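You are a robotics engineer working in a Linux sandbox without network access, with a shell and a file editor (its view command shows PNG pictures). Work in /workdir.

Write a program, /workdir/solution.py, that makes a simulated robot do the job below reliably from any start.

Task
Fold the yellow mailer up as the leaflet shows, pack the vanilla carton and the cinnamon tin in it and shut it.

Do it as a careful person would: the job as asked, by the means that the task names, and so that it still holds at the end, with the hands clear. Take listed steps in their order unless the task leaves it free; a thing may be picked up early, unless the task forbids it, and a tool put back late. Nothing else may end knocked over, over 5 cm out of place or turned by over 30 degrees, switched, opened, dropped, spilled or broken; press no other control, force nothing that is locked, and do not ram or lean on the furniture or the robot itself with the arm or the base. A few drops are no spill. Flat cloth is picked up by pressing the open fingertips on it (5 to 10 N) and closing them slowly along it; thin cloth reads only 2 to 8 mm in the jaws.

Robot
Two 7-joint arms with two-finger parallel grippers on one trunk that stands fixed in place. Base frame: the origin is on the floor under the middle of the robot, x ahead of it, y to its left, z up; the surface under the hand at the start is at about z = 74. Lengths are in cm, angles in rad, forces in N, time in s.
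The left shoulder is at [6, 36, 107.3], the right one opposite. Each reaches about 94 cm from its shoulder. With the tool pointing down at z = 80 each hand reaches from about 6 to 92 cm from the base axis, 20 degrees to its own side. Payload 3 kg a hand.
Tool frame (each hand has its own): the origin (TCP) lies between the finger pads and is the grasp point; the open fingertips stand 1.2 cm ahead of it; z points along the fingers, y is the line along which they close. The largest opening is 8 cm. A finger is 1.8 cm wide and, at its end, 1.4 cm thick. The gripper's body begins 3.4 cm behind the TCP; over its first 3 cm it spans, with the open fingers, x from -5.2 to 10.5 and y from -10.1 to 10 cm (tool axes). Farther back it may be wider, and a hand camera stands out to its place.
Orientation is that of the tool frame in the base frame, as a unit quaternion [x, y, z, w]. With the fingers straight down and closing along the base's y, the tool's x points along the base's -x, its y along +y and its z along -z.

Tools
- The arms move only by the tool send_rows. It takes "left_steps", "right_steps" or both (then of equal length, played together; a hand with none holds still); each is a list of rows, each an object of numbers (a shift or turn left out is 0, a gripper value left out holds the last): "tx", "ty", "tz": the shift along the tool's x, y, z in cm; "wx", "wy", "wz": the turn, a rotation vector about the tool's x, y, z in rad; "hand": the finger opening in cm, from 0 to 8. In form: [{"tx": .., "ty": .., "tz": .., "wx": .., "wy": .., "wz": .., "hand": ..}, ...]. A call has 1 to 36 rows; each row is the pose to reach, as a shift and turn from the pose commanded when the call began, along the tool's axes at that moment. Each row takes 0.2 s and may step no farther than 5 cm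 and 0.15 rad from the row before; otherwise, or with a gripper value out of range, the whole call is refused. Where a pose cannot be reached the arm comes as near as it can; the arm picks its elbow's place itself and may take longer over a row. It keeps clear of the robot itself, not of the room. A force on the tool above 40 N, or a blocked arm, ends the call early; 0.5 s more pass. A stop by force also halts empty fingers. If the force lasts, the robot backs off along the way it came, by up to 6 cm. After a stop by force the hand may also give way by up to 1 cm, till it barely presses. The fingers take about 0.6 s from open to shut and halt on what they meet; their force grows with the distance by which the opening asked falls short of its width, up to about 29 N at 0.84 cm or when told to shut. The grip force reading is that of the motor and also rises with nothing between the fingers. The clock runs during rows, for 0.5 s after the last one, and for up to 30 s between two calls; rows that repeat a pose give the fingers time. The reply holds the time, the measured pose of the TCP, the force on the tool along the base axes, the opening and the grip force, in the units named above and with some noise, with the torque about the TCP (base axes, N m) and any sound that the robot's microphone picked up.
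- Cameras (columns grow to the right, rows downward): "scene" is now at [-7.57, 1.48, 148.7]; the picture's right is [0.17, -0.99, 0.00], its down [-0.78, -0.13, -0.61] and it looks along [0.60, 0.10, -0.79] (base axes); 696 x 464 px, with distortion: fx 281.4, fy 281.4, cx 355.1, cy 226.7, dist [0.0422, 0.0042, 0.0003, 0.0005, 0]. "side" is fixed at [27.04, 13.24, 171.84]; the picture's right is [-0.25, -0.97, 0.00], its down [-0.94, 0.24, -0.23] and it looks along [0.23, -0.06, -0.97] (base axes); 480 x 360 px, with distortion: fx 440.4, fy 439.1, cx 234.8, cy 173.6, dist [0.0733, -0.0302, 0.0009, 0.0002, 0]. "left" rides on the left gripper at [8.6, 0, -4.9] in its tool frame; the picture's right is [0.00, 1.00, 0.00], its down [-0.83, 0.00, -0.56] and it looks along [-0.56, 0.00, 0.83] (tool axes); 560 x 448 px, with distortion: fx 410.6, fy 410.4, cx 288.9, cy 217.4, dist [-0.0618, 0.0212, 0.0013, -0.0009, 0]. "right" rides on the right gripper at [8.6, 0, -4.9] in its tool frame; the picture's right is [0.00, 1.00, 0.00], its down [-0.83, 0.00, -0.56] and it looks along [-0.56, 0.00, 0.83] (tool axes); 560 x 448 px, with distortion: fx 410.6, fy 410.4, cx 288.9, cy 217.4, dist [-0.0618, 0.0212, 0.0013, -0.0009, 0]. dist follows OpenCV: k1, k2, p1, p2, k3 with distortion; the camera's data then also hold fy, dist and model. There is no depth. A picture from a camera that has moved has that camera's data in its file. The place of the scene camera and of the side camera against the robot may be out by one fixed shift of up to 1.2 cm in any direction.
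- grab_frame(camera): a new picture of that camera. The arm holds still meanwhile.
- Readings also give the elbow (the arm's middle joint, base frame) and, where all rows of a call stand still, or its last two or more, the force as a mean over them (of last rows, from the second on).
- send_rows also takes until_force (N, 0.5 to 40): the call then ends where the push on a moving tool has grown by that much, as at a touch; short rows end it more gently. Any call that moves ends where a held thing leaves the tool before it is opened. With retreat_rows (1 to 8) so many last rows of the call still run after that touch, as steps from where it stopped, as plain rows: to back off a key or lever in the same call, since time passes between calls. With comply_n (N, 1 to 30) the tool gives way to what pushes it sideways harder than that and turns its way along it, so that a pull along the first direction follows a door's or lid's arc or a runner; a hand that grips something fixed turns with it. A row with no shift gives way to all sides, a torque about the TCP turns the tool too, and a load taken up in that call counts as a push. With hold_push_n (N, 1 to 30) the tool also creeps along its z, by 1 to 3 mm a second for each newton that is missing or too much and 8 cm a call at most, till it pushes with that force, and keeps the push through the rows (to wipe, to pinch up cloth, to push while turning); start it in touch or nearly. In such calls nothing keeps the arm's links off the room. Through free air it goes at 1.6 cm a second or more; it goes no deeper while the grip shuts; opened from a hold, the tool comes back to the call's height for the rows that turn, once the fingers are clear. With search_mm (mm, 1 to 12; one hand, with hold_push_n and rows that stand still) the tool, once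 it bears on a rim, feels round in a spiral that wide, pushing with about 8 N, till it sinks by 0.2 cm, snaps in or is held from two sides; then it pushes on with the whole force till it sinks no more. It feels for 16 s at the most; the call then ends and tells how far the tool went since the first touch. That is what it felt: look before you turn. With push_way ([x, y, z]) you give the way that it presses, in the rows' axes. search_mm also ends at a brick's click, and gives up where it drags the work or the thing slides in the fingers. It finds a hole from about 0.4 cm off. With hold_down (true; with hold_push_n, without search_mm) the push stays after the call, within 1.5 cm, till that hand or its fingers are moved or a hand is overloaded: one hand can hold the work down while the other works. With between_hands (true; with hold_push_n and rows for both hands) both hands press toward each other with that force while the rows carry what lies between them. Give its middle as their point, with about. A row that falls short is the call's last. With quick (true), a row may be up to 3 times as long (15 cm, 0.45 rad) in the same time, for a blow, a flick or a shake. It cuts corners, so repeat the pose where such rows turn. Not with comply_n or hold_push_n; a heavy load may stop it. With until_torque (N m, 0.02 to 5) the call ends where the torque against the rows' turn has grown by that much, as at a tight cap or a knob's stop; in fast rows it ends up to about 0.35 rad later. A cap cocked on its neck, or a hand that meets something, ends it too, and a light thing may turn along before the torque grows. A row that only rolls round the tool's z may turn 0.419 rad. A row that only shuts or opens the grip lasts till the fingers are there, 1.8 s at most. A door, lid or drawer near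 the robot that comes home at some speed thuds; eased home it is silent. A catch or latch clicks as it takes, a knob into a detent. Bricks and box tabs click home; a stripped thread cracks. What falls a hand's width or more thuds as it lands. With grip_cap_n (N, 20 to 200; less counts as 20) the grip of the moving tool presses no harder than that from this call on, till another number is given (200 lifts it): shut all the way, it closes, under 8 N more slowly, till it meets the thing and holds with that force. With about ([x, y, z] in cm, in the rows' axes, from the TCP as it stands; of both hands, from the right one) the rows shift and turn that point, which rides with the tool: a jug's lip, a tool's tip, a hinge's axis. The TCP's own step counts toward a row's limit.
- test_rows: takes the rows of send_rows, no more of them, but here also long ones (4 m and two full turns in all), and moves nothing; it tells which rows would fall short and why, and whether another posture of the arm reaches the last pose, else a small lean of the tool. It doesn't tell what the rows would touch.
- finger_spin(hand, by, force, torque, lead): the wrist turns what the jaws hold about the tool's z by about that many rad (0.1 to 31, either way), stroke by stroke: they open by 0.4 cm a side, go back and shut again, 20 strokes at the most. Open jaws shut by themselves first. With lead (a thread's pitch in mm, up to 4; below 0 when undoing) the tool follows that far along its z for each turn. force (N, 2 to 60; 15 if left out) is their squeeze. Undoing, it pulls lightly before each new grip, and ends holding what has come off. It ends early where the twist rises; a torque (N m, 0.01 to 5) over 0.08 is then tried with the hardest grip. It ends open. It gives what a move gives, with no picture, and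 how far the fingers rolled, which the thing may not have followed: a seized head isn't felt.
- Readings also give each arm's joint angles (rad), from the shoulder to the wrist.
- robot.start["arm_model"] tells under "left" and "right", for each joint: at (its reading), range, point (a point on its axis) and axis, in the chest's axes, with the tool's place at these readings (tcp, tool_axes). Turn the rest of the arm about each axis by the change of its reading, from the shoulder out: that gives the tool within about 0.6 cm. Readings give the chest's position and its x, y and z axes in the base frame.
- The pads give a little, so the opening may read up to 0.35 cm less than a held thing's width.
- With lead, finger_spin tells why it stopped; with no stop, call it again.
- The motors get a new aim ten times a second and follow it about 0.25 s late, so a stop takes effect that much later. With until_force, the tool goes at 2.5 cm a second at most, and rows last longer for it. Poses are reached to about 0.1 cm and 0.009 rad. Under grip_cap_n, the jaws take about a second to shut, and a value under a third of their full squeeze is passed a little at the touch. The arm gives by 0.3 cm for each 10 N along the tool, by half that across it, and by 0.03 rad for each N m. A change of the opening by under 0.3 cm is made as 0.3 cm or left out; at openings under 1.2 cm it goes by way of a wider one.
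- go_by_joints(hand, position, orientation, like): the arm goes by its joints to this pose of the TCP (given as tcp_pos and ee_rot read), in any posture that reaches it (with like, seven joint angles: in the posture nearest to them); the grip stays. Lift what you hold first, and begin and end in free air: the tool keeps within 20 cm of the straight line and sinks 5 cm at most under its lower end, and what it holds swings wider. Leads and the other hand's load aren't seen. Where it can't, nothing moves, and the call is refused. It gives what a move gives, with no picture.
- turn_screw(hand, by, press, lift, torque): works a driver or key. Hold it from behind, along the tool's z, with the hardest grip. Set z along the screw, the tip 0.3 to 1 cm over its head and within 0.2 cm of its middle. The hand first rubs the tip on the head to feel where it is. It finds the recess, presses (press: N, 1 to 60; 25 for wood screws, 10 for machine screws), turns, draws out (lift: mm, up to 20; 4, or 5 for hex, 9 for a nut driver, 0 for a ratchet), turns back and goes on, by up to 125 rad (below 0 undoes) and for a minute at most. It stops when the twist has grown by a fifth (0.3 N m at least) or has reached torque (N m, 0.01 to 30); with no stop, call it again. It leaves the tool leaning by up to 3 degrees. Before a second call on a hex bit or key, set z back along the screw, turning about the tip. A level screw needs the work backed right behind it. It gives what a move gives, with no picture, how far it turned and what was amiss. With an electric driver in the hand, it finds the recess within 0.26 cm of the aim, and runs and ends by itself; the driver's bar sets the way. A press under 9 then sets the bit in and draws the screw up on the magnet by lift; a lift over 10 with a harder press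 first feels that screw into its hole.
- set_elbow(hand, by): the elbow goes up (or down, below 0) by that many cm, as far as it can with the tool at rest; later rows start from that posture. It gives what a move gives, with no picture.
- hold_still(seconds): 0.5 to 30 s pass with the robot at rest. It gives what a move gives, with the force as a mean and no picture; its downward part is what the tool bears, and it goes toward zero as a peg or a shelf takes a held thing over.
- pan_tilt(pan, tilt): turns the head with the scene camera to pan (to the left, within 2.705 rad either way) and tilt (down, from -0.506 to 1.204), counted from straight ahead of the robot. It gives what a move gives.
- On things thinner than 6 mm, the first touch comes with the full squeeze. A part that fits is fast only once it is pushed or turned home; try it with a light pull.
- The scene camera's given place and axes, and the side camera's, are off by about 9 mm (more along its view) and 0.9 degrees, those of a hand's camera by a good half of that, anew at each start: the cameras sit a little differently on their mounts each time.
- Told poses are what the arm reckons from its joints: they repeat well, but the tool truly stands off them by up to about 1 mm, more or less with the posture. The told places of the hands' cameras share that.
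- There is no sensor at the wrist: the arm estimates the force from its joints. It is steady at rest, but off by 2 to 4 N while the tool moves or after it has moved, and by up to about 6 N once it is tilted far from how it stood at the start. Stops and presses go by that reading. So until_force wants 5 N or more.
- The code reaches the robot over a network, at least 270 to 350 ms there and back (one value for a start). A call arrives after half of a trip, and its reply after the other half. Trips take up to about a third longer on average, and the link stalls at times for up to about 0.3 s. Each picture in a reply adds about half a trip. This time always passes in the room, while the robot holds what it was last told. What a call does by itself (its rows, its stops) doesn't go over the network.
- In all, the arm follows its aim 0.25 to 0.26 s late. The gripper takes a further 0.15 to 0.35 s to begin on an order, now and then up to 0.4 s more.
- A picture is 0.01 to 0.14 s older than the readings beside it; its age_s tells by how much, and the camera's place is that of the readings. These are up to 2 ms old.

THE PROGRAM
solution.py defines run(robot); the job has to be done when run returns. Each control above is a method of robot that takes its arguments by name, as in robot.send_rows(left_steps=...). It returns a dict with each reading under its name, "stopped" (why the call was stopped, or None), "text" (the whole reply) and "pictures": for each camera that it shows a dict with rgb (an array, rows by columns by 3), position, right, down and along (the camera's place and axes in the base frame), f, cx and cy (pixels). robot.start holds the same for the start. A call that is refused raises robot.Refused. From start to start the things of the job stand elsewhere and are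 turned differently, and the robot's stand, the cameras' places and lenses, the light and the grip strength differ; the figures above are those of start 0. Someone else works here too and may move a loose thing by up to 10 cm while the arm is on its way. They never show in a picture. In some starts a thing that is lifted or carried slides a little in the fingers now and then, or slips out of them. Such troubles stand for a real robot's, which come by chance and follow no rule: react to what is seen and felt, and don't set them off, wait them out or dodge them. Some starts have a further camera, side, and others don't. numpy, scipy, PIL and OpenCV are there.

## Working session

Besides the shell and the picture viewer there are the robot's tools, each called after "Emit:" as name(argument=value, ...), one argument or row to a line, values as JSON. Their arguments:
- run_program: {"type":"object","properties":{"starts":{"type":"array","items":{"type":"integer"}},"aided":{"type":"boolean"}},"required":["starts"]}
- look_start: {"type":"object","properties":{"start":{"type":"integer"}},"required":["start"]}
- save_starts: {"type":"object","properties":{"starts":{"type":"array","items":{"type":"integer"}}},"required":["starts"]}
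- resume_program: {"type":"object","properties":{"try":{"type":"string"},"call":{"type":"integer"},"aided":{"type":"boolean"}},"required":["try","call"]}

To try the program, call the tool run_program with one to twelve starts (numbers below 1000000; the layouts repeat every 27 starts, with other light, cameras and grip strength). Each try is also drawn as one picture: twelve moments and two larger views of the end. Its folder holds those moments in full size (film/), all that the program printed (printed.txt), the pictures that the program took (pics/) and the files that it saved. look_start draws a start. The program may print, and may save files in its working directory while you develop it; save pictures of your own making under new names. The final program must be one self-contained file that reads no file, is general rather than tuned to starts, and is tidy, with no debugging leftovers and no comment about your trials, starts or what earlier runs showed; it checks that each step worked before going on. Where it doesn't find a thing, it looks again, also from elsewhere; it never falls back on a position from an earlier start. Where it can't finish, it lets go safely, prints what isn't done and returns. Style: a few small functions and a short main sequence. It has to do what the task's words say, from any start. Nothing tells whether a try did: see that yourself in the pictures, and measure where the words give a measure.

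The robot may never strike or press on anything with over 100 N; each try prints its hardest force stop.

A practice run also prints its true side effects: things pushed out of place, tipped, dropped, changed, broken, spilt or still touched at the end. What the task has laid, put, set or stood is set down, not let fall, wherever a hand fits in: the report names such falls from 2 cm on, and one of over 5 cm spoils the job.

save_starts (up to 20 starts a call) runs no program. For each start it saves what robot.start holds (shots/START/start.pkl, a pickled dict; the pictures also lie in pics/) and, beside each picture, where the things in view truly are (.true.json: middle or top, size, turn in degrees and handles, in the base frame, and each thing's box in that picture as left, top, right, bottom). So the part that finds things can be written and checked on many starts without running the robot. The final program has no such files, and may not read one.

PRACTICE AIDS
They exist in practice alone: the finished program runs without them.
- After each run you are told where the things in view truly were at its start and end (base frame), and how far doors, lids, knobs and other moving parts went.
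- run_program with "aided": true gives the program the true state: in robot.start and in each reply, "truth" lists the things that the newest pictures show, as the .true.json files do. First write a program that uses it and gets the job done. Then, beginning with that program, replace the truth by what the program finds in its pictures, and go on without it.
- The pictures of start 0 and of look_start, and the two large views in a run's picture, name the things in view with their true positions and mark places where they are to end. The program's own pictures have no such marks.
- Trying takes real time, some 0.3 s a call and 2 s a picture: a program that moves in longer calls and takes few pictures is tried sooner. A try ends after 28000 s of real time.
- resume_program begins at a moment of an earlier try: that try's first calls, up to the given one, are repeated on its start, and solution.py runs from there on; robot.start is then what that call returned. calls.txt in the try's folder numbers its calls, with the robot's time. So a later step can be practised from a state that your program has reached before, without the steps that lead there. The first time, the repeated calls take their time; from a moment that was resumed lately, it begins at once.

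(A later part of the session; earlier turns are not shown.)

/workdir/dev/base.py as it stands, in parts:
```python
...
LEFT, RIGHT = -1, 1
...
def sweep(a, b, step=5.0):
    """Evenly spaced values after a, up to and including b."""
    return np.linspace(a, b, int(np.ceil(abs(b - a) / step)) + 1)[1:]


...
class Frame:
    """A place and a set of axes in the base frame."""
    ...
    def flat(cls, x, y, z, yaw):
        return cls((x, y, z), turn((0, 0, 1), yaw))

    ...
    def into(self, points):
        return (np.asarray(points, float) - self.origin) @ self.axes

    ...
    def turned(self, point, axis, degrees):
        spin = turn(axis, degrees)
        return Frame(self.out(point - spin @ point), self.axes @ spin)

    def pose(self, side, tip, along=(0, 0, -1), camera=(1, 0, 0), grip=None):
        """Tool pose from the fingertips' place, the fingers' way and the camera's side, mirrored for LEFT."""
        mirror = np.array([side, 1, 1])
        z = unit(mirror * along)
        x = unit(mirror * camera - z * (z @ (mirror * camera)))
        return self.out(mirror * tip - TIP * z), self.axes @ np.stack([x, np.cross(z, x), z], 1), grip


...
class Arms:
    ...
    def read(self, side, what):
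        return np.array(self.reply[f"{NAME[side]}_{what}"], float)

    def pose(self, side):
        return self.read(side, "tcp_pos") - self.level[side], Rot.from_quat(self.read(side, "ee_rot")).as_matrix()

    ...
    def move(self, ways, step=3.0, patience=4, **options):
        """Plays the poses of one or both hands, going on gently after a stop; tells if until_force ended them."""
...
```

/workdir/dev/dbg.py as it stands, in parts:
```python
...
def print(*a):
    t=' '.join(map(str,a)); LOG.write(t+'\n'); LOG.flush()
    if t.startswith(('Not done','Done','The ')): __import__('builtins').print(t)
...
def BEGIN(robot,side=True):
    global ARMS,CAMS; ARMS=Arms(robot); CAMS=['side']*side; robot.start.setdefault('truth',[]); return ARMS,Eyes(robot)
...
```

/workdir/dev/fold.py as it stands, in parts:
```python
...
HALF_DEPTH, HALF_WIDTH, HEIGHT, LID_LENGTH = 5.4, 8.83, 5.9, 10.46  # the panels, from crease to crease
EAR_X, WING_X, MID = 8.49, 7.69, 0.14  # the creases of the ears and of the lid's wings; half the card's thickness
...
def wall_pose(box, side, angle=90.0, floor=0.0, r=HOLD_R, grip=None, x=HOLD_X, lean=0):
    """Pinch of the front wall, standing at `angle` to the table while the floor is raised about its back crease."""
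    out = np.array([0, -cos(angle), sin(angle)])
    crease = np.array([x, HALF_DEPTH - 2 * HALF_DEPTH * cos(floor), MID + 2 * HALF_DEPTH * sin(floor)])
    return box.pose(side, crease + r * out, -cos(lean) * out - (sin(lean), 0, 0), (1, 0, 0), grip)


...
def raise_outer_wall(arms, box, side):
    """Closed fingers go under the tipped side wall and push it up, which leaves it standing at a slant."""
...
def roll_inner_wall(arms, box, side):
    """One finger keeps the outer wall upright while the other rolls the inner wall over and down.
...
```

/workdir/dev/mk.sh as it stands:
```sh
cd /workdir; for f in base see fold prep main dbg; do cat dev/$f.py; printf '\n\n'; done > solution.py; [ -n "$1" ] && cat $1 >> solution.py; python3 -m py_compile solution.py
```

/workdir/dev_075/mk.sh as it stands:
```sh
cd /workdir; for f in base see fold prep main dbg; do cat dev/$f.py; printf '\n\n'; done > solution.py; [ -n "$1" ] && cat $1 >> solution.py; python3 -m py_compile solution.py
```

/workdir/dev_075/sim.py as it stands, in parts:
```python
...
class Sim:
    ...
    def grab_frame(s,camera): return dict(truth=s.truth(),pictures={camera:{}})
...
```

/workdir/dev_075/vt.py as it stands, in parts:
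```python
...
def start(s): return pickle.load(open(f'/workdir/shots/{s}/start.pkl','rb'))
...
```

View /workdir/runs/091_start10826/film.png

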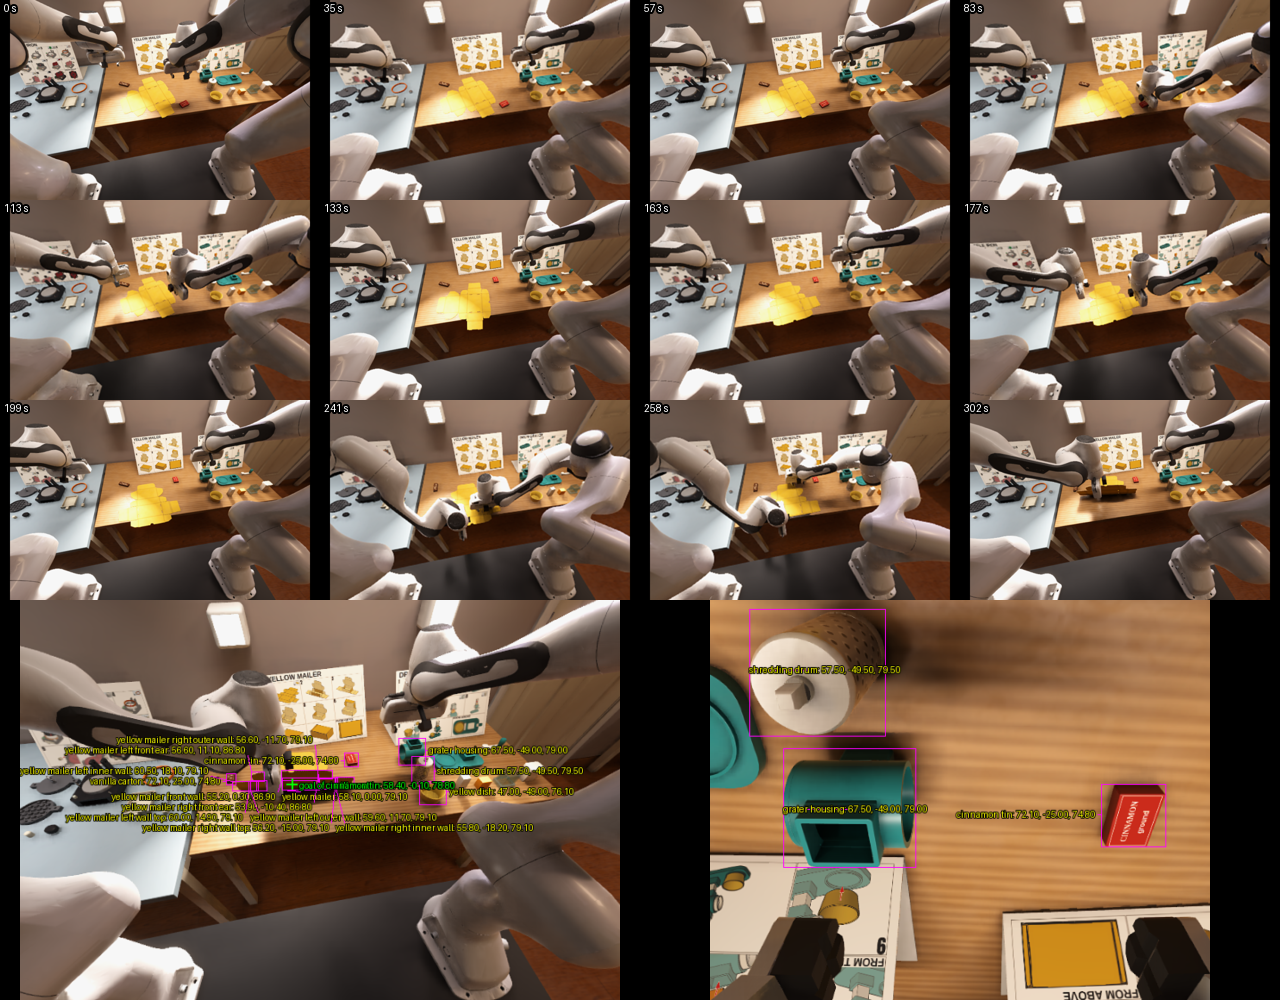

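```bash
cd /workdir; cat > solution.py <<'EOF'
def run(robot):
    print(robot.start['text'][:1500])
EOF
```

```text
(no output)
```

Emit:
resume_program(
  try="091_start10826",
  call=135,
)

```text
start 10826: the program ran to its end; ended at 284 s after 0 calls; force stops 0; side effects: none; picture: runs/092_start10826/film.png
truly, at the start (base frame, cm): yellow mailer middle [59.1, -6.5, 74.1], turned 16.0 degrees; vanilla carton middle [74.4, 18.3, 74.8], turned 62.0 degrees; yellow mailer inside top [58.9, -6.1, 74.3], turned 16.0 degrees; cinnamon tin middle [45.6, -25.0, 74.8], turned -71.0 degrees; yellow mailer left front ear middle [50.8, -17.3, 74.1], turned to -0.0 degrees (shut 90.0, open 0.0); yellow mailer left outer wall middle [47.7, -9.6, 74.1], turned to -0.0 degrees (shut 90.0, open 0.0); yellow mailer right lid wing middle [64.1, 12.1, 74.1], turned to 0.0 degrees (shut 90.0, open 0.0); yellow mailer left wall top middle [44.5, -10.5, 74.1], turned to -0.0 degrees (shut 90.0, open 0.0); yellow mailer front wall middle [61.3, -14.5, 74.1], turned to 0.0 degrees (shut 90.0, open 0.0); yellow mailer left inner wall middle [41.4, -11.4, 74.1], turned to 0.0 degrees (shut 90.0, open 0.0); yellow mailer tuck flap middle [52.5, 17.0, 74.1], turned to -0.0 degrees (shut 90.0, open 0.0); yellow mailer lid middle [54.6, 9.5, 74.1], turned to -0.0 degrees (shut 90.0, open 0.0); yellow mailer right back ear middle [67.3, 4.3, 74.1], turned to 0.0 degrees (shut 90.0, open 0.0); yellow mailer left back ear middle [46.4, -1.5, 74.1], turned to 0.0 degrees (shut 90.0, open 0.0); yellow mailer back wall middle [56.8, 1.6, 74.1], turned to -0.0 degrees (shut 90.0, open 0.0); yellow mailer right front ear middle [71.7, -11.5, 74.1], turned to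 -0.0 degrees (shut 90.0, open 0.0)
truly, at the end (base frame, cm): yellow mailer middle [56.1, -0.7, 78.8], turned -91.0 degrees; vanilla carton middle [72.1, 25.0, 74.8], turned -180.0 degrees; yellow mailer inside top [56.5, -0.7, 78.6], turned -91.0 degrees; cinnamon tin middle [72.1, -25.0, 74.8], turned -180.0 degrees; yellow mailer front wall middle [52.1, -0.6, 86.1], turned to 5.0 degrees (shut 90.0, open 0.0); yellow mailer left front ear middle [52.4, 10.3, 86.0], turned to 0.0 degrees (shut 90.0, open 0.0); yellow mailer left outer wall middle [56.4, 11.1, 78.8], turned to 0.3 degrees (shut 90.0, open 0.0); yellow mailer right front ear middle [52.0, -11.4, 86.0], turned to 0.9 degrees (shut 90.0, open 0.0); yellow mailer left wall top middle [56.5, 14.4, 78.9], turned to -0.0 degrees (shut 90.0, open 0.0); yellow mailer left inner wall middle [56.5, 17.6, 78.9], turned to -0.0 degrees (shut 90.0, open 0.0); shredding drum middle [57.5, -49.5, 79.5], turned -90.0 degrees; grater housing middle [67.5, -49.0, 79.0], turned -90.0 degrees; yellow mailer right outer wall middle [55.9, -12.5, 78.8], turned to 0.2 degrees (shut 90.0, open 0.0); yellow mailer back wall middle [61.9, -0.8, 74.2], turned to 59.0 degrees (shut 90.0, open 0.0); yellow mailer left back ear middle [61.9, 10.1, 74.2], turned to 0.0 degrees (shut 90.0, open 0.0); yellow mailer right wall top middle [55.9, -15.7, 78.9], turned to -0.2 degrees (shut 90.0, open 0.0)
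truly, parts that move: yellow mailer left front ear turns from 90 (shut) to 0 (open) degrees: -0 at the start, -0 to -0 on the way, 0 at the end; yellow mailer left outer wall turns from 90 (shut) to 0 (open) degrees: -0 at the start, -2.7 to 0.3 on the way, 0.3 at the end; yellow mailer right lid wing turns from 90 (shut) to 0 (open) degrees: 0 at the start, 0 to 1.4 on the way, 1.4 at the end; yellow mailer left wall top turns from 90 (shut) to 0 (open) degrees: -0 at the start, -0 to -0 on the way, -0 at the end; yellow mailer front wall turns from 90 (shut) to 0 (open) degrees: 0 at the start, -11.9 to 88.1 on the way, 5 at the end; yellow mailer left inner wall turns from 90 (shut) to 0 (open) degrees: 0 at the start, 0 to 0 on the way, -0 at the end; yellow mailer tuck flap turns from 90 (shut) to 0 (open) degrees: -0 at the start, -0 to -0 on the way, 0 at the end; yellow mailer lid turns from 90 (shut) to 0 (open) degrees: -0 at the start, -0 to 1.1 on the way, -0 at the end
t: 284.0
left_tcp_pos: [45.98, 4.45, 89.2]
left_ee_rot: [0.649, 0.657, 0.273, 0.27]
left_contact_force: [0.3, 2.0, 0.2]
left_ft_torque: [-0.15, 0.08, -0.21]
left_gripper_width: 0.0
left_gripper_force: 18.0
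left_joint angles: [-0.545, 0.461, 1.286, 2.501, -1.908, 0.878, 0.675]
left_elbow: [23.9, 37.6, 134.59]
right_tcp_pos: [59.97, -39.99, 97.29]
right_ee_rot: [-0.001, 1.0, -0.002, -0.002]
right_contact_force: [-0.2, 0.2, -0.7]
right_ft_torque: [-0.04, -0.03, 0.0]
right_gripper_width: 7.97
right_gripper_force: 0.1
right_joint angles: [-1.426, 0.646, 1.457, 2.157, -0.763, 1.052, 0.447]
right_elbow: [17.01, -54.41, 131.99]
left joints allow a turn about the tool's z of: [4.363, -1.571]
chest position: [-0.04, 0.03, 107.31]
chest axes: [[1.0, 0.0, 0.0002], [0.0, 1.0, -0.0001], [-0.0002, 0.0001, 1.0]]
head pan, tilt: [-0.176, 0.869]
stopped in row 8 (left hand): the held thing left the tool; the commanded pose is now the measured one
```

Emit:
resume_program(
  try="091_start10808",
  call=190,
)

```text
start 10808: the program ran to its end; ended at 469 s after 0 calls; force stops 2, the hardest at 46 N; side effects: gift mailer front is still touched; gift mailer left roll is still touched; gift mailer left inner is still touched; picture: runs/093_start10808/film.png
truly, at the start (base frame, cm): yellow mailer middle [53.9, -17.3, 74.1], turned -69.0 degrees; vanilla carton middle [64.0, 15.4, 74.8], turned -6.0 degrees; yellow mailer inside top [54.2, -17.2, 74.3], turned -69.0 degrees; cinnamon tin middle [45.6, -46.7, 74.8], turned -76.0 degrees; yellow mailer left inner wall middle [47.2, -0.2, 74.1], turned to 0.0 degrees (shut 90.0, open 0.0); yellow mailer left wall top middle [48.4, -3.3, 74.1], turned to 0.0 degrees (shut 90.0, open 0.0); yellow mailer right front ear middle [50.1, -30.4, 74.1], turned to -0.0 degrees (shut 90.0, open 0.0); yellow mailer left outer wall middle [49.6, -6.3, 74.1], turned to -0.0 degrees (shut 90.0, open 0.0); shredding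 drum middle [57.5, -59.5, 79.5], turned -90.0 degrees; yellow mailer left front ear middle [42.3, -10.2, 74.1], turned to -0.0 degrees (shut 90.0, open 0.0); yellow mailer right inner wall middle [60.5, -34.4, 74.1], turned to 0.0 degrees (shut 90.0, open 0.0); yellow mailer right wall top middle [59.3, -31.4, 74.1], turned to 0.0 degrees (shut 90.0, open 0.0); yellow mailer right outer wall middle [58.1, -28.3, 74.1], turned to -0.0 degrees (shut 90.0, open 0.0); yellow dish middle [47.0, -59.0, 76.1], turned -90.0 degrees; yellow mailer left back ear middle [57.6, -4.2, 74.1], turned to 0.0 degrees (shut 90.0, open 0.0); yellow mailer front wall middle [46.1, -20.3, 74.1], turned to 0.0 degrees (shut 90.0, open 0.0)
truly, at the end (base frame, cm): yellow mailer middle [50.3, -1.8, 76.1], turned -91.0 degrees; vanilla carton middle [71.5, 21.5, 74.8], turned 0.0 degrees; yellow mailer inside top [50.7, -1.8, 76.3], turned -91.0 degrees; cinnamon tin middle [70.0, -25.5, 74.8], turned -179.0 degrees; yellow mailer left outer wall middle [50.5, 6.1, 81.0], turned to 90.6 degrees (shut 90.0, open 0.0); yellow mailer left wall top middle [50.5, 5.2, 84.1], turned to 20.8 degrees (shut 90.0, open 0.0); yellow mailer left front ear middle [47.4, 5.6, 80.7], turned to 96.8 degrees (shut 90.0, open 0.0); yellow mailer left back ear middle [53.6, 5.5, 80.8], turned to 96.6 degrees (shut 90.0, open 0.0); yellow mailer right wall top middle [50.2, -11.4, 80.0], turned to 92.0 degrees (shut 90.0, open 0.0); yellow mailer right inner wall middle [50.2, -10.4, 77.2], turned to 87.3 degrees (shut 90.0, open 0.0); yellow mailer right outer wall middle [50.2, -11.1, 77.0], turned to 89.5 degrees (shut 90.0, open 0.0); yellow mailer front wall middle [44.9, -2.3, 79.0], turned to 89.1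 degrees (shut 90.0, open 0.0); yellow mailer left inner wall middle [50.4, 3.4, 86.8], turned to -0.6 degrees (shut 90.0, open 0.0); yellow mailer right back ear middle [53.3, -10.8, 77.0], turned to 89.5 degrees (shut 90.0, open 0.0); yellow mailer left lid wing middle [56.2, 5.2, 89.2], turned to 1.0 degrees (shut 90.0, open 0.0); yellow mailer back wall middle [55.8, -2.5, 79.0], turned to 87.8 degrees (shut 90.0, open 0.0)
truly, parts that move: yellow mailer left inner wall turns from 90 (shut) to 0 (open) degrees: 0 at the start, -15.7 to 1.3 on the way, -0.6 at the end; yellow mailer left wall top turns from 90 (shut) to 0 (open) degrees: 0 at the start, -37.3 to 21 on the way, 20.8 at the end; yellow mailer right front ear turns from 90 (shut) to 0 (open) degrees: -0 at the start, -0 to 164.6 on the way, 89.5 at the end; yellow mailer left outer wall turns from 90 (shut) to 0 (open) degrees: -0 at the start, -2.3 to 90.7 on the way, 90.6 at the end; yellow mailer left front ear turns from 90 (shut) to 0 (open) degrees: -0 at the start, -1 to 163.2 on the way, 96.8 at the end; yellow mailer right inner wall turns from 90 (shut) to 0 (open) degrees: 0 at the start, 0 to 110.8 on the way, 87.3 at the end; yellow mailer right wall top turns from 90 (shut) to 0 (open) degrees: 0 at the start, 0 to 98.7 on the way, 92 at the end; yellow mailer right outer wall turns from 90 (shut) to 0 (open) degrees: -0 at the start, -2.2 to 90.4 on the way, 89.5 at the end
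t: 468.9
left_tcp_pos: [50.12, 8.35, 82.41]
left_ee_rot: [-0.008, 0.895, -0.445, 0.004]
left_contact_force: [-3.3, 6.9, 1.2]
left_ft_torque: [-0.37, -0.26, 0.16]
left_gripper_width: 6.02
left_gripper_force: 0.1
left_joint angles: [-0.937, 1.21, 1.054, 2.438, -0.665, 0.093, 0.454]
left_elbow: [30.1, 56.71, 114.58]
right_tcp_pos: [44.71, -8.76, 79.48]
right_ee_rot: [-0.692, 0.702, 0.116, 0.124]
right_contact_force: [-2.1, -4.6, 0.0]
right_ft_torque: [0.01, -0.44, -0.28]
right_gripper_width: 0.29
right_gripper_force: 41.2
right_joint angles: [-0.813, 1.012, 1.093, 2.424, -1.44, 0.518, -0.159]
right_elbow: [31.1, -51.91, 120.8]
left joints allow a turn about the tool's z of: [4.538, -2.967]
right joints allow a turn about the tool's z of: [4.014, -3.491]
chest position: [-0.05, -0.0, 107.3]
chest axes: [[1.0, 0.0, 0.0003], [0.0, 1.0, -0.0001], [-0.0003, 0.0001, 1.0]]
head pan, tilt: [-0.271, 0.88]
stops so far: 2, the hardest at 46 N
stopped in row 3 (right hand): the force on the tool passed its limit at 46 N (the readings are from after the stop); the commanded pose is now the measured one
```

```bash
cd /workdir
cat > dev/x11.py <<'EOF'
SKIP.clear()
def TR(tag, box):
    T=ARMS.robot.grab_frame(camera='scene')['truth']; T=T if isinstance(T,list) else T['things']
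    d={t['name']:t for t in T}
    m=d.get('yellow mailer')
    s=' '.join('%s=%s'%(''.join(w[0] for w in n.split()[2:]),box.into(t['centre']).round(2).tolist()) for n,t in d.items() if n in ('yellow mailer','yellow mailer front wall','yellow mailer left outer wall','yellow mailer right outer wall'))
    print('   TR',tag,s,m and (m['yaw'],m.get('tilt')),ARMS.read(RIGHT,'ft_torque'),ARMS.read(RIGHT,'contact_force'),ARMS.read(RIGHT,'gripper_force'))
def run(robot):
    arms,eyes=BEGIN(robot,False)
    middle=Frame.flat(50,-2,74,-90); hold=dict(lean=20,x=5.5)
    print(arms.pose(RIGHT)[0], wall_pose(middle,RIGHT,**hold)[0], arms.pose(LEFT)[0])
    arms.aim[RIGHT]=wall_pose(middle,RIGHT,**hold)[:2]
    TR('start',middle); DBG('start',middle)
    side=LEFT; box=middle
    crease = np.array([side * HALF_WIDTH, 0, MID])
    for angles in (sweep(0, 55, 2.5), sweep(55, 0, 2.5)):
        arms.move({-side: [wall_pose(box.turned(crease, (0, side, 0), a), -side, **hold) for a in angles]})
        TR('tip',box.turned(crease, (0, side, 0), angles[-1])); DBG('tip')
    try:
        raise_outer_wall(arms,middle,LEFT); TR('raised',middle)
        roll_inner_wall(arms,middle,LEFT)
    except GiveUp as e: print('Not done',e)
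    TR('end',middle)
EOF
sh dev/mk.sh dev/x11.py
```

```text
(no output)
```

Emit:
resume_program(
  try="091_start10808",
  call=182,
  aided=true,
)

```text
start 10808: the program ran to its end; ended at 475 s after 19 calls; force stops 2, the hardest at 47 N; side effects: gift mailer front is still touched; gift mailer left roll is still touched; picture: runs/094_start10808/film.png
truly, at the start (base frame, cm): yellow mailer middle [53.9, -17.3, 74.1], turned -69.0 degrees; vanilla carton middle [64.0, 15.4, 74.8], turned -6.0 degrees; yellow mailer inside top [54.2, -17.2, 74.3], turned -69.0 degrees; cinnamon tin middle [45.6, -46.7, 74.8], turned -76.0 degrees; yellow mailer left inner wall middle [47.2, -0.2, 74.1], turned to 0.0 degrees (shut 90.0, open 0.0); yellow mailer left wall top middle [48.4, -3.3, 74.1], turned to 0.0 degrees (shut 90.0, open 0.0); yellow mailer right front ear middle [50.1, -30.4, 74.1], turned to -0.0 degrees (shut 90.0, open 0.0); yellow mailer left outer wall middle [49.6, -6.3, 74.1], turned to -0.0 degrees (shut 90.0, open 0.0); shredding drum middle [57.5, -59.5, 79.5], turned -90.0 degrees; yellow mailer left front ear middle [42.3, -10.2, 74.1], turned to -0.0 degrees (shut 90.0, open 0.0); yellow mailer right inner wall middle [60.5, -34.4, 74.1], turned to 0.0 degrees (shut 90.0, open 0.0); yellow mailer right wall top middle [59.3, -31.4, 74.1], turned to 0.0 degrees (shut 90.0, open 0.0); yellow mailer right outer wall middle [58.1, -28.3, 74.1], turned to -0.0 degrees (shut 90.0, open 0.0); yellow dish middle [47.0, -59.0, 76.1], turned -90.0 degrees; yellow mailer left back ear middle [57.6, -4.2, 74.1], turned to 0.0 degrees (shut 90.0, open 0.0); yellow mailer front wall middle [46.1, -20.3, 74.1], turned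 to 0.0 degrees (shut 90.0, open 0.0)
truly, at the end (base frame, cm): yellow mailer middle [50.7, -1.8, 76.6], turned -92.0 degrees; vanilla carton middle [71.5, 21.5, 74.8], turned 0.0 degrees; yellow mailer inside top [51.1, -1.8, 76.7], turned -92.0 degrees; cinnamon tin middle [70.0, -25.5, 74.8], turned -179.0 degrees; yellow mailer left outer wall middle [51.0, 5.9, 81.8], turned to 90.7 degrees (shut 90.0, open 0.0); yellow mailer left front ear middle [47.9, 5.4, 81.6], turned to 98.4 degrees (shut 90.0, open 0.0); yellow mailer left wall top middle [51.0, 4.9, 85.0], turned to 7.0 degrees (shut 90.0, open 0.0); yellow mailer left back ear middle [54.1, 5.2, 81.6], turned to 98.6 degrees (shut 90.0, open 0.0); yellow mailer right wall top middle [50.4, -11.6, 79.9], turned to 92.0 degrees (shut 90.0, open 0.0); yellow mailer right inner wall middle [50.4, -10.4, 77.2], turned to 87.3 degrees (shut 90.0, open 0.0); yellow mailer front wall middle [45.3, -2.4, 79.4], turned to 89.1 degrees (shut 90.0, open 0.0); yellow mailer right outer wall middle [50.4, -11.1, 77.0], turned to 89.5 degrees (shut 90.0, open 0.0); yellow mailer left inner wall middle [50.9, 3.5, 87.9], turned to 1.3 degrees (shut 90.0, open 0.0); yellow mailer right back ear middle [53.6, -10.8, 77.0], turned to 89.4 degrees (shut 90.0, open 0.0); yellow mailer left lid wing middle [56.7, 4.4, 90.0], turned to 1.0 degrees (shut 90.0, open 0.0); yellow mailer back wall middle [56.2, -2.8, 79.4], turned to 87.6 degrees (shut 90.0, open 0.0)
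truly, parts that move: yellow mailer left inner wall turns from 90 (shut) to 0 (open) degrees: 0 at the start, 0 to 1.3 on the way, 1.3 at the end; yellow mailer left wall top turns from 90 (shut) to 0 (open) degrees: 0 at the start, 0 to 7 on the way, 7 at the end; yellow mailer right front ear turns from 90 (shut) to 0 (open) degrees: -0 at the start, -0 to 164.6 on the way, 89.5 at the end; yellow mailer left outer wall turns from 90 (shut) to 0 (open) degrees: -0 at the start, -2.3 to 90.7 on the way, 90.7 at the end; yellow mailer left front ear turns from 90 (shut) to 0 (open) degrees: -0 at the start, -1 to 163.2 on the way, 98.4 at the end; yellow mailer right inner wall turns from 90 (shut) to 0 (open) degrees: 0 at the start, 0 to 110.8 on the way, 87.3 at the end; yellow mailer right wall top turns from 90 (shut) to 0 (open) degrees: 0 at the start, 0 to 98.7 on the way, 92 at the end; yellow mailer right outer wall turns from 90 (shut) to 0 (open) degrees: -0 at the start, -2.2 to 90.4 on the way, 89.5 at the end
Not done a hand is blocked
```

```bash
cd /workdir; cat runs/094_start10808/log.txt
```

```text
[44.59 -7.93 78.58] [44.6        -7.91042417 78.56763114] [60.05 40.04 97.26]
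   TR start =[-0.1, 0.0, 0.2] fw=[-0.1, -5.4, 3.2] row=[8.7, -0.0, 3.2] low=[-11.9, 0.0, 0.2] (-90.0, 0) [ 0.26 -0.29  0.09] [-1.5  0.  -1.6] 41.2
436 start err -0.10 0.00 yaw 0.0 bw=87.6 fw=89.7 lbe=82 lfe=85 rbe=89 rfe=90 riw=87 row=90 rwt=92 L -1,1,-1 5.98 R -2,0,-2 0.29 
   TR tip =[-1.51, 0.0, 1.81] fw=[-0.51, -5.4, 4.58] row=[7.77, -0.0, 1.47] low=[-11.94, 0.0, 6.96] (-90.0, 34) [ 0.14 -0.25  0.06] [-3.  -0.2 -0.4] 40.8
442 tip 49.9 4.0 81.1 y-90 t34 fw=89.1 low=24 L 0,1,-2 5.98 R -3,0,0 0.29 
   TR tip =[-1.7, 0.0, 2.9] fw=[-0.7, -5.4, 5.7] row=[7.7, -0.0, 2.9] (-90.0, 18) [-0.18 -0.24  0.08] [-2.9  1.2 33.5] 41.2
449 tip 50.0 -0.3 76.9 y-90 t18 fw=89.8 L 0,2,-1 5.98 R -3,1,34 0.29 
459 raised 50.3 -0.7 76.7 y-92 t17 lbe=90 lfe=90 low=90 L -5,16,6 0.0 R -2,-1,31 0.29 
463 slant 50.0 -0.5 76.5 y-90 t15 lfe=85 L -3,3,0 0.0 R -2,1,30 0.29 
   TR raised =[-1.5, 0.0, 2.5] fw=[-0.7, -5.4, 5.3] row=[7.8, 0.1, 3.0] (-90.0, 15) [-0.24 -0.18  0.13] [-2.3  1.3 30.4] 40.6
468 behind 50.0 -0.5 76.4 y-90 t15 bw=88.2 lbe=84 low=45 L -5,3,1 0.0 R -2,3,28 0.29 
  ! 472.6  ['stopped in row 13 (left hand): the force on the tool passed its limit at 43 N (the readings are from after the stop); the commanded pose is now the me']
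  ! 474.3  ['stopped in row 3 (right hand): the force on the tool passed its limit at 47 N (the readings are from after the stop); the commanded pose is now the me']
Not done a hand is blocked
   TR end =[-0.3, 0.7, 2.6] low=[-7.9, 1.0, 7.9] fw=[0.4, -4.7, 5.4] row=[9.1, 0.4, 3.0] (-92.0, 16) [ 0.08 -0.29 -0.29] [-0.9 -6.5 -0.6] 41.2
```

```bash
cd /workdir; for d in runs/0[5-9]*; do [ -f $d/log.txt ] && grep -E ' (down|back) err' $d/log.txt | awk -v d=$(basename $d) '{printf "%s %s:%s,%s,y%s L%s R%s | ", (NR==1?d:""), $2,$4,$5,$7,$(NF-4),$(NF-1)} END{if(NR)print ""}'; done | cut -c1-200 | tail -75
```

```text
051_start33 down:-0.29,0.08,y0.0 L0,1,4 R-2,0,1 |  back:-0.30,0.15,y0.0 L0,-1,2 R0,-1,0 |  back:-0.50,0.05,y0.0 L-1,2,-1 R0,0,2 | 
051_start49 down:-0.30,0.10,y0.0 L1,-1,2 R1,0,0 |  back:-0.30,0.00,y0.0 L0,-1,3 R1,0,0 |  back:-0.60,-0.10,y0.0 L0,-1,2 R1,-1,3 | 
052_start54 down:-0.31,0.43,y0.0 L-1,2,30 R-1,0,-1 |  back:-6.40,0.30,y3.0 L-1,9,24 R-2,0,0 |  back:-15.30,12.30,y-93.0 L-1,1,-3 R-1,-1,-2 | 
052_start55 down:-0.10,0.00,y0.0 L0,0,1 R1,0,0 |  back:-0.10,0.00,y0.0 L0,-1,2 R1,0,0 |  back:0.00,0.10,y0.0 L-1,1,-1 R-1,1,3 | 
052_start56 down:-0.10,0.05,y0.0 L-2,-1,-1 R-1,1,0 |  back:0.00,0.15,y0.0 L1,1,5 R0,0,1 |  back:-0.30,-0.05,y0.0 L0,1,-2 R0,1,3 | 
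052_start57 down:-0.30,0.10,y0.0 L1,2,0 R0,-1,-2 |  back:-0.30,0.00,y0.0 L1,1,0 R-3,-1,-2 |  back:-0.30,0.00,y0.0 L2,0,-1 R0,2,0 | 
052_start59 down:-0.39,0.08,y0.0 L0,0,1 R-1,-1,2 |  back:-0.40,0.05,y0.0 L1,-2,-1 R0,1,2 |  back:-0.30,0.25,y0.0 L0,0,-2 R2,9,30 | 
052_start61 down:-0.25,0.02,y0.0 L-1,1,2 R0,0,0 |  back:-0.20,0.00,y0.0 L-2,-1,3 R-1,-1,0 |  back:-0.30,0.00,y0.0 L-2,0,2 R1,0,0 | 
052_start62 down:-0.30,1.00,y0.0 L-5,6,32 R1,0,0 |  back:0.00,0.00,y0.0 L-3,-6,28 R0,-1,0 |  back:-0.50,-0.10,y0.0 L-1,0,1 R0,2,6 | 
052_start64 down:-0.35,-0.02,y0.0 L-1,0,1 R0,1,1 |  back:-0.40,-0.05,y0.0 L0,0,0 R-2,1,3 |  back:-0.40,-0.05,y0.0 L0,2,-1 R-1,0,1 | 
052_start67 down:-0.15,-0.05,y0.2 L0,-2,1 R-1,1,0 |  back:-0.10,-0.05,y0.0 L0,-1,1 R0,1,0 |  back:-0.20,0.15,y0.0 L0,-1,-1 R0,2,1 | 
052_start73 down:-0.50,0.00,y-0.5 L-1,1,2 R-1,-1,-2 |  back:-0.50,0.00,y0.0 L-2,-1,3 R1,0,-2 |  back:-0.80,0.00,y0.0 L0,0,0 R1,1,6 | 
052_start77 down:-0.40,0.00,y-0.5 L0,-2,2 R-1,0,0 |  back:-0.40,0.00,y0.0 L0,1,2 R-1,0,1 |  back:-0.40,0.10,y0.0 L-2,0,1 R0,0,4 | 
052_start80 down:-0.30,0.00,y-0.5 L0,-2,0 R2,0,1 |  back:-0.10,0.10,y0.0 L0,0,5 R0,2,2 |  back:-0.70,0.00,y0.0 L0,-2,-1 R2,2,7 | 
057_start55 back:-0.20,0.00,y0.0 L-1,1,0 R1,-1,1 | 
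058_start100 down:-0.50,0.10,y0.5 L-2,2,8 R-2,-2,0 |  back:-0.40,0.10,y0.0 L1,-2,8 R-1,0,0 |  back:-0.70,0.00,y0.0 L0,0,0 R-1,1,6 | 
058_start104 down:-0.20,0.10,y0.5 L-1,1,4 R0,1,0 |  back:0.00,0.00,y0.0 L-1,0,5 R0,1,-1 |  back:-0.40,0.00,y0.0 L1,1,-1 R2,2,10 | 
058_start107 down:-0.20,0.10,y0.5 L-2,1,1 R-1,0,1 |  back:-0.10,0.00,y0.0 L1,0,0 R0,-1,0 |  back:-0.50,-0.10,y0.0 L0,1,0 R1,1,4 | 
058_start81 down:-0.15,0.06,y0.0 L61.8 Ry-174 |  back:-4.60,-0.15,y2.0 L1,0,2 R-1,0,-1 | 
058_start83 down:-0.40,0.30,y0.0 L0,5,21 R-1,-1,-2 |  back:0.00,0.10,y0.0 L0,-6,21 R0,0,-2 |  back:-0.10,-0.10,y0.0 L0,0,0 R0,0,-1 | 
058_start84 down:-0.20,0.00,y0.0 L-4,-1,6 R0,1,0 |  back:-0.10,0.00,y0.0 L0,-4,8 R0,0,-1 |  back:-0.30,0.00,y0.0 L0,-1,1 R1,0,2 | 
058_start85 down:-0.20,0.10,y0.0 L2,2,4 R-1,1,2 |  back:-0.10,0.10,y0.0 L2,-2,6 R0,0,0 |  back:-0.50,0.00,y0.0 L2,1,-1 R3,1,6 | 
058_start86 down:-0.10,0.06,y0.0 L0,2,4 R-1,-1,0 |  back:-0.30,0.05,y0.0 L0,1,5 R0,2,1 |  back:-0.20,0.05,y0.0 L1,1,1 R-2,0,1 | 
058_start88 down:-0.20,0.02,y0.0 L-1,2,6 R1,0,-1 |  back:-0.40,0.10,y0.0 L0,1,6 R0,0,1 |  back:-0.40,0.00,y0.0 L-1,1,0 R0,1,4 | 
058_start89 down:-0.30,0.00,y0.0 L-1,2,7 R-1,0,0 |  back:-0.30,0.00,y0.0 L1,-2,7 R0,0,0 |  back:-0.50,0.00,y0.0 L0,0,1 R-2,0,3 | 
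058_start91 down:-0.25,-0.03,y0.0 L-2,2,5 R-1,0,0 |  back:-0.30,0.05,y0.0 L0,-1,8 R-1,0,-1 |  back:-0.40,0.05,y0.0 L0,1,-2 R0,-1,6 | 
075_start100 down:-0.40,0.10,y-0.5 L0,-1,6 R0,1,0 |  back:-0.40,0.10,y0.0 L0,-3,6 R1,0,0 |  back:-0.50,0.00,y0.0 L0,0,0 R-1,-1,2 | 
075_start107 down:-0.10,0.10,y0.5 L0,2,1 R0,-1,2 |  back:-0.10,0.00,y0.0 L0,-1,2 R1,-1,0 |  back:-0.20,-0.10,y0.0 L-2,2,0 R-2,-2,-1 | 
075_start108 down:-0.15,0.06,y0.0 L-1,1,2 R0,-1,0 |  back:-0.20,0.05,y0.0 L0,-1,5 R-1,-1,1 |  back:-0.40,0.05,y0.0 L0,2,0 R2,1,3 | 
075_start110 down:-0.40,0.05,y0.0 L0,0,5 R-2,3,0 |  back:-0.10,0.05,y0.0 L-1,0,9 R-1,1,-1 |  back:-0.50,-0.05,y0.0 L-1,1,-1 R-2,4,8 | 
075_start114 down:-0.34,0.13,y0.0 L-1,2,1 R0,0,1 |  back:-0.30,0.00,y0.0 L1,1,1 R-1,-1,0 |  back:-0.20,0.00,y0.0 L0,2,0 R0,0,0 | 
075_start117 down:-0.40,0.03,y0.0 L-2,1,8 R1,0,-1 |  back:-0.40,0.00,y0.0 L0,-2,5 R1,0,-1 |  back:-0.50,0.10,y0.0 L0,0,1 R0,0,3 | 
075_start120 down:-0.15,0.05,y0.2 L-1,2,5 R0,0,1 |  back:-0.10,0.05,y0.0 L0,1,8 R1,0,1 |  back:-0.20,-0.05,y0.0 L2,0,0 R0,0,1 | 
075_start122 down:-0.10,0.00,y0.5 L-2,-1,0 R-2,-2,1 |  back:-0.00,-0.10,y0.0 L0,-2,3 R-1,0,-1 |  back:-0.10,0.10,y0.0 L-1,0,-2 R-2,0,0 | 
075_start125 down:-0.34,0.13,y0.0 L-4,1,6 R-2,0,0 |  back:-0.20,0.10,y0.0 L-1,-1,3 R0,-1,-1 |  back:-0.60,-0.10,y0.0 L-1,0,2 R-2,-1,1 | 
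075_start128 down:-0.20,0.00,y0.0 L2,0,8 R-1,1,-1 |  back:-0.30,0.00,y0.0 L0,0,6 R0,0,0 |  back:-0.40,0.00,y0.0 L0,0,-1 R0,-1,0 | 
075_start84 down:-0.20,0.00,y0.0 L-4,1,7 R0,1,0 |  back:-0.10,0.00,y0.0 L0,-2,7 R0,0,0 |  back:-0.20,0.00,y0.0 L-1,-1,-1 R0,-1,2 | 
075_start91 down:-0.24,0.07,y0.0 L-2,0,1 R0,0,0 |  back:0.00,0.05,y0.0 L0,-1,4 R-1,-1,-1 |  back:-0.40,-0.05,y0.0 L-2,0,-1 R1,1,3 | 
082_start5400 down:0.06,0.10,y0.0 L1,-1,2 R0,2,1 |  back:0.00,0.10,y0.0 L0,-2,2 R-2,1,2 |  back:-0.20,0.00,y0.0 L0,-2,1 R-1,3,0 | 
087_start8102 down:-0.20,-0.05,y0.0 L0,2,4 R-1,1,2 |  back:-0.20,-0.05,y0.0 L0,3,6 R-2,1,1 |  back:-0.40,-0.25,y0.0 L0,2,-2 R-1,0,1 | 
```

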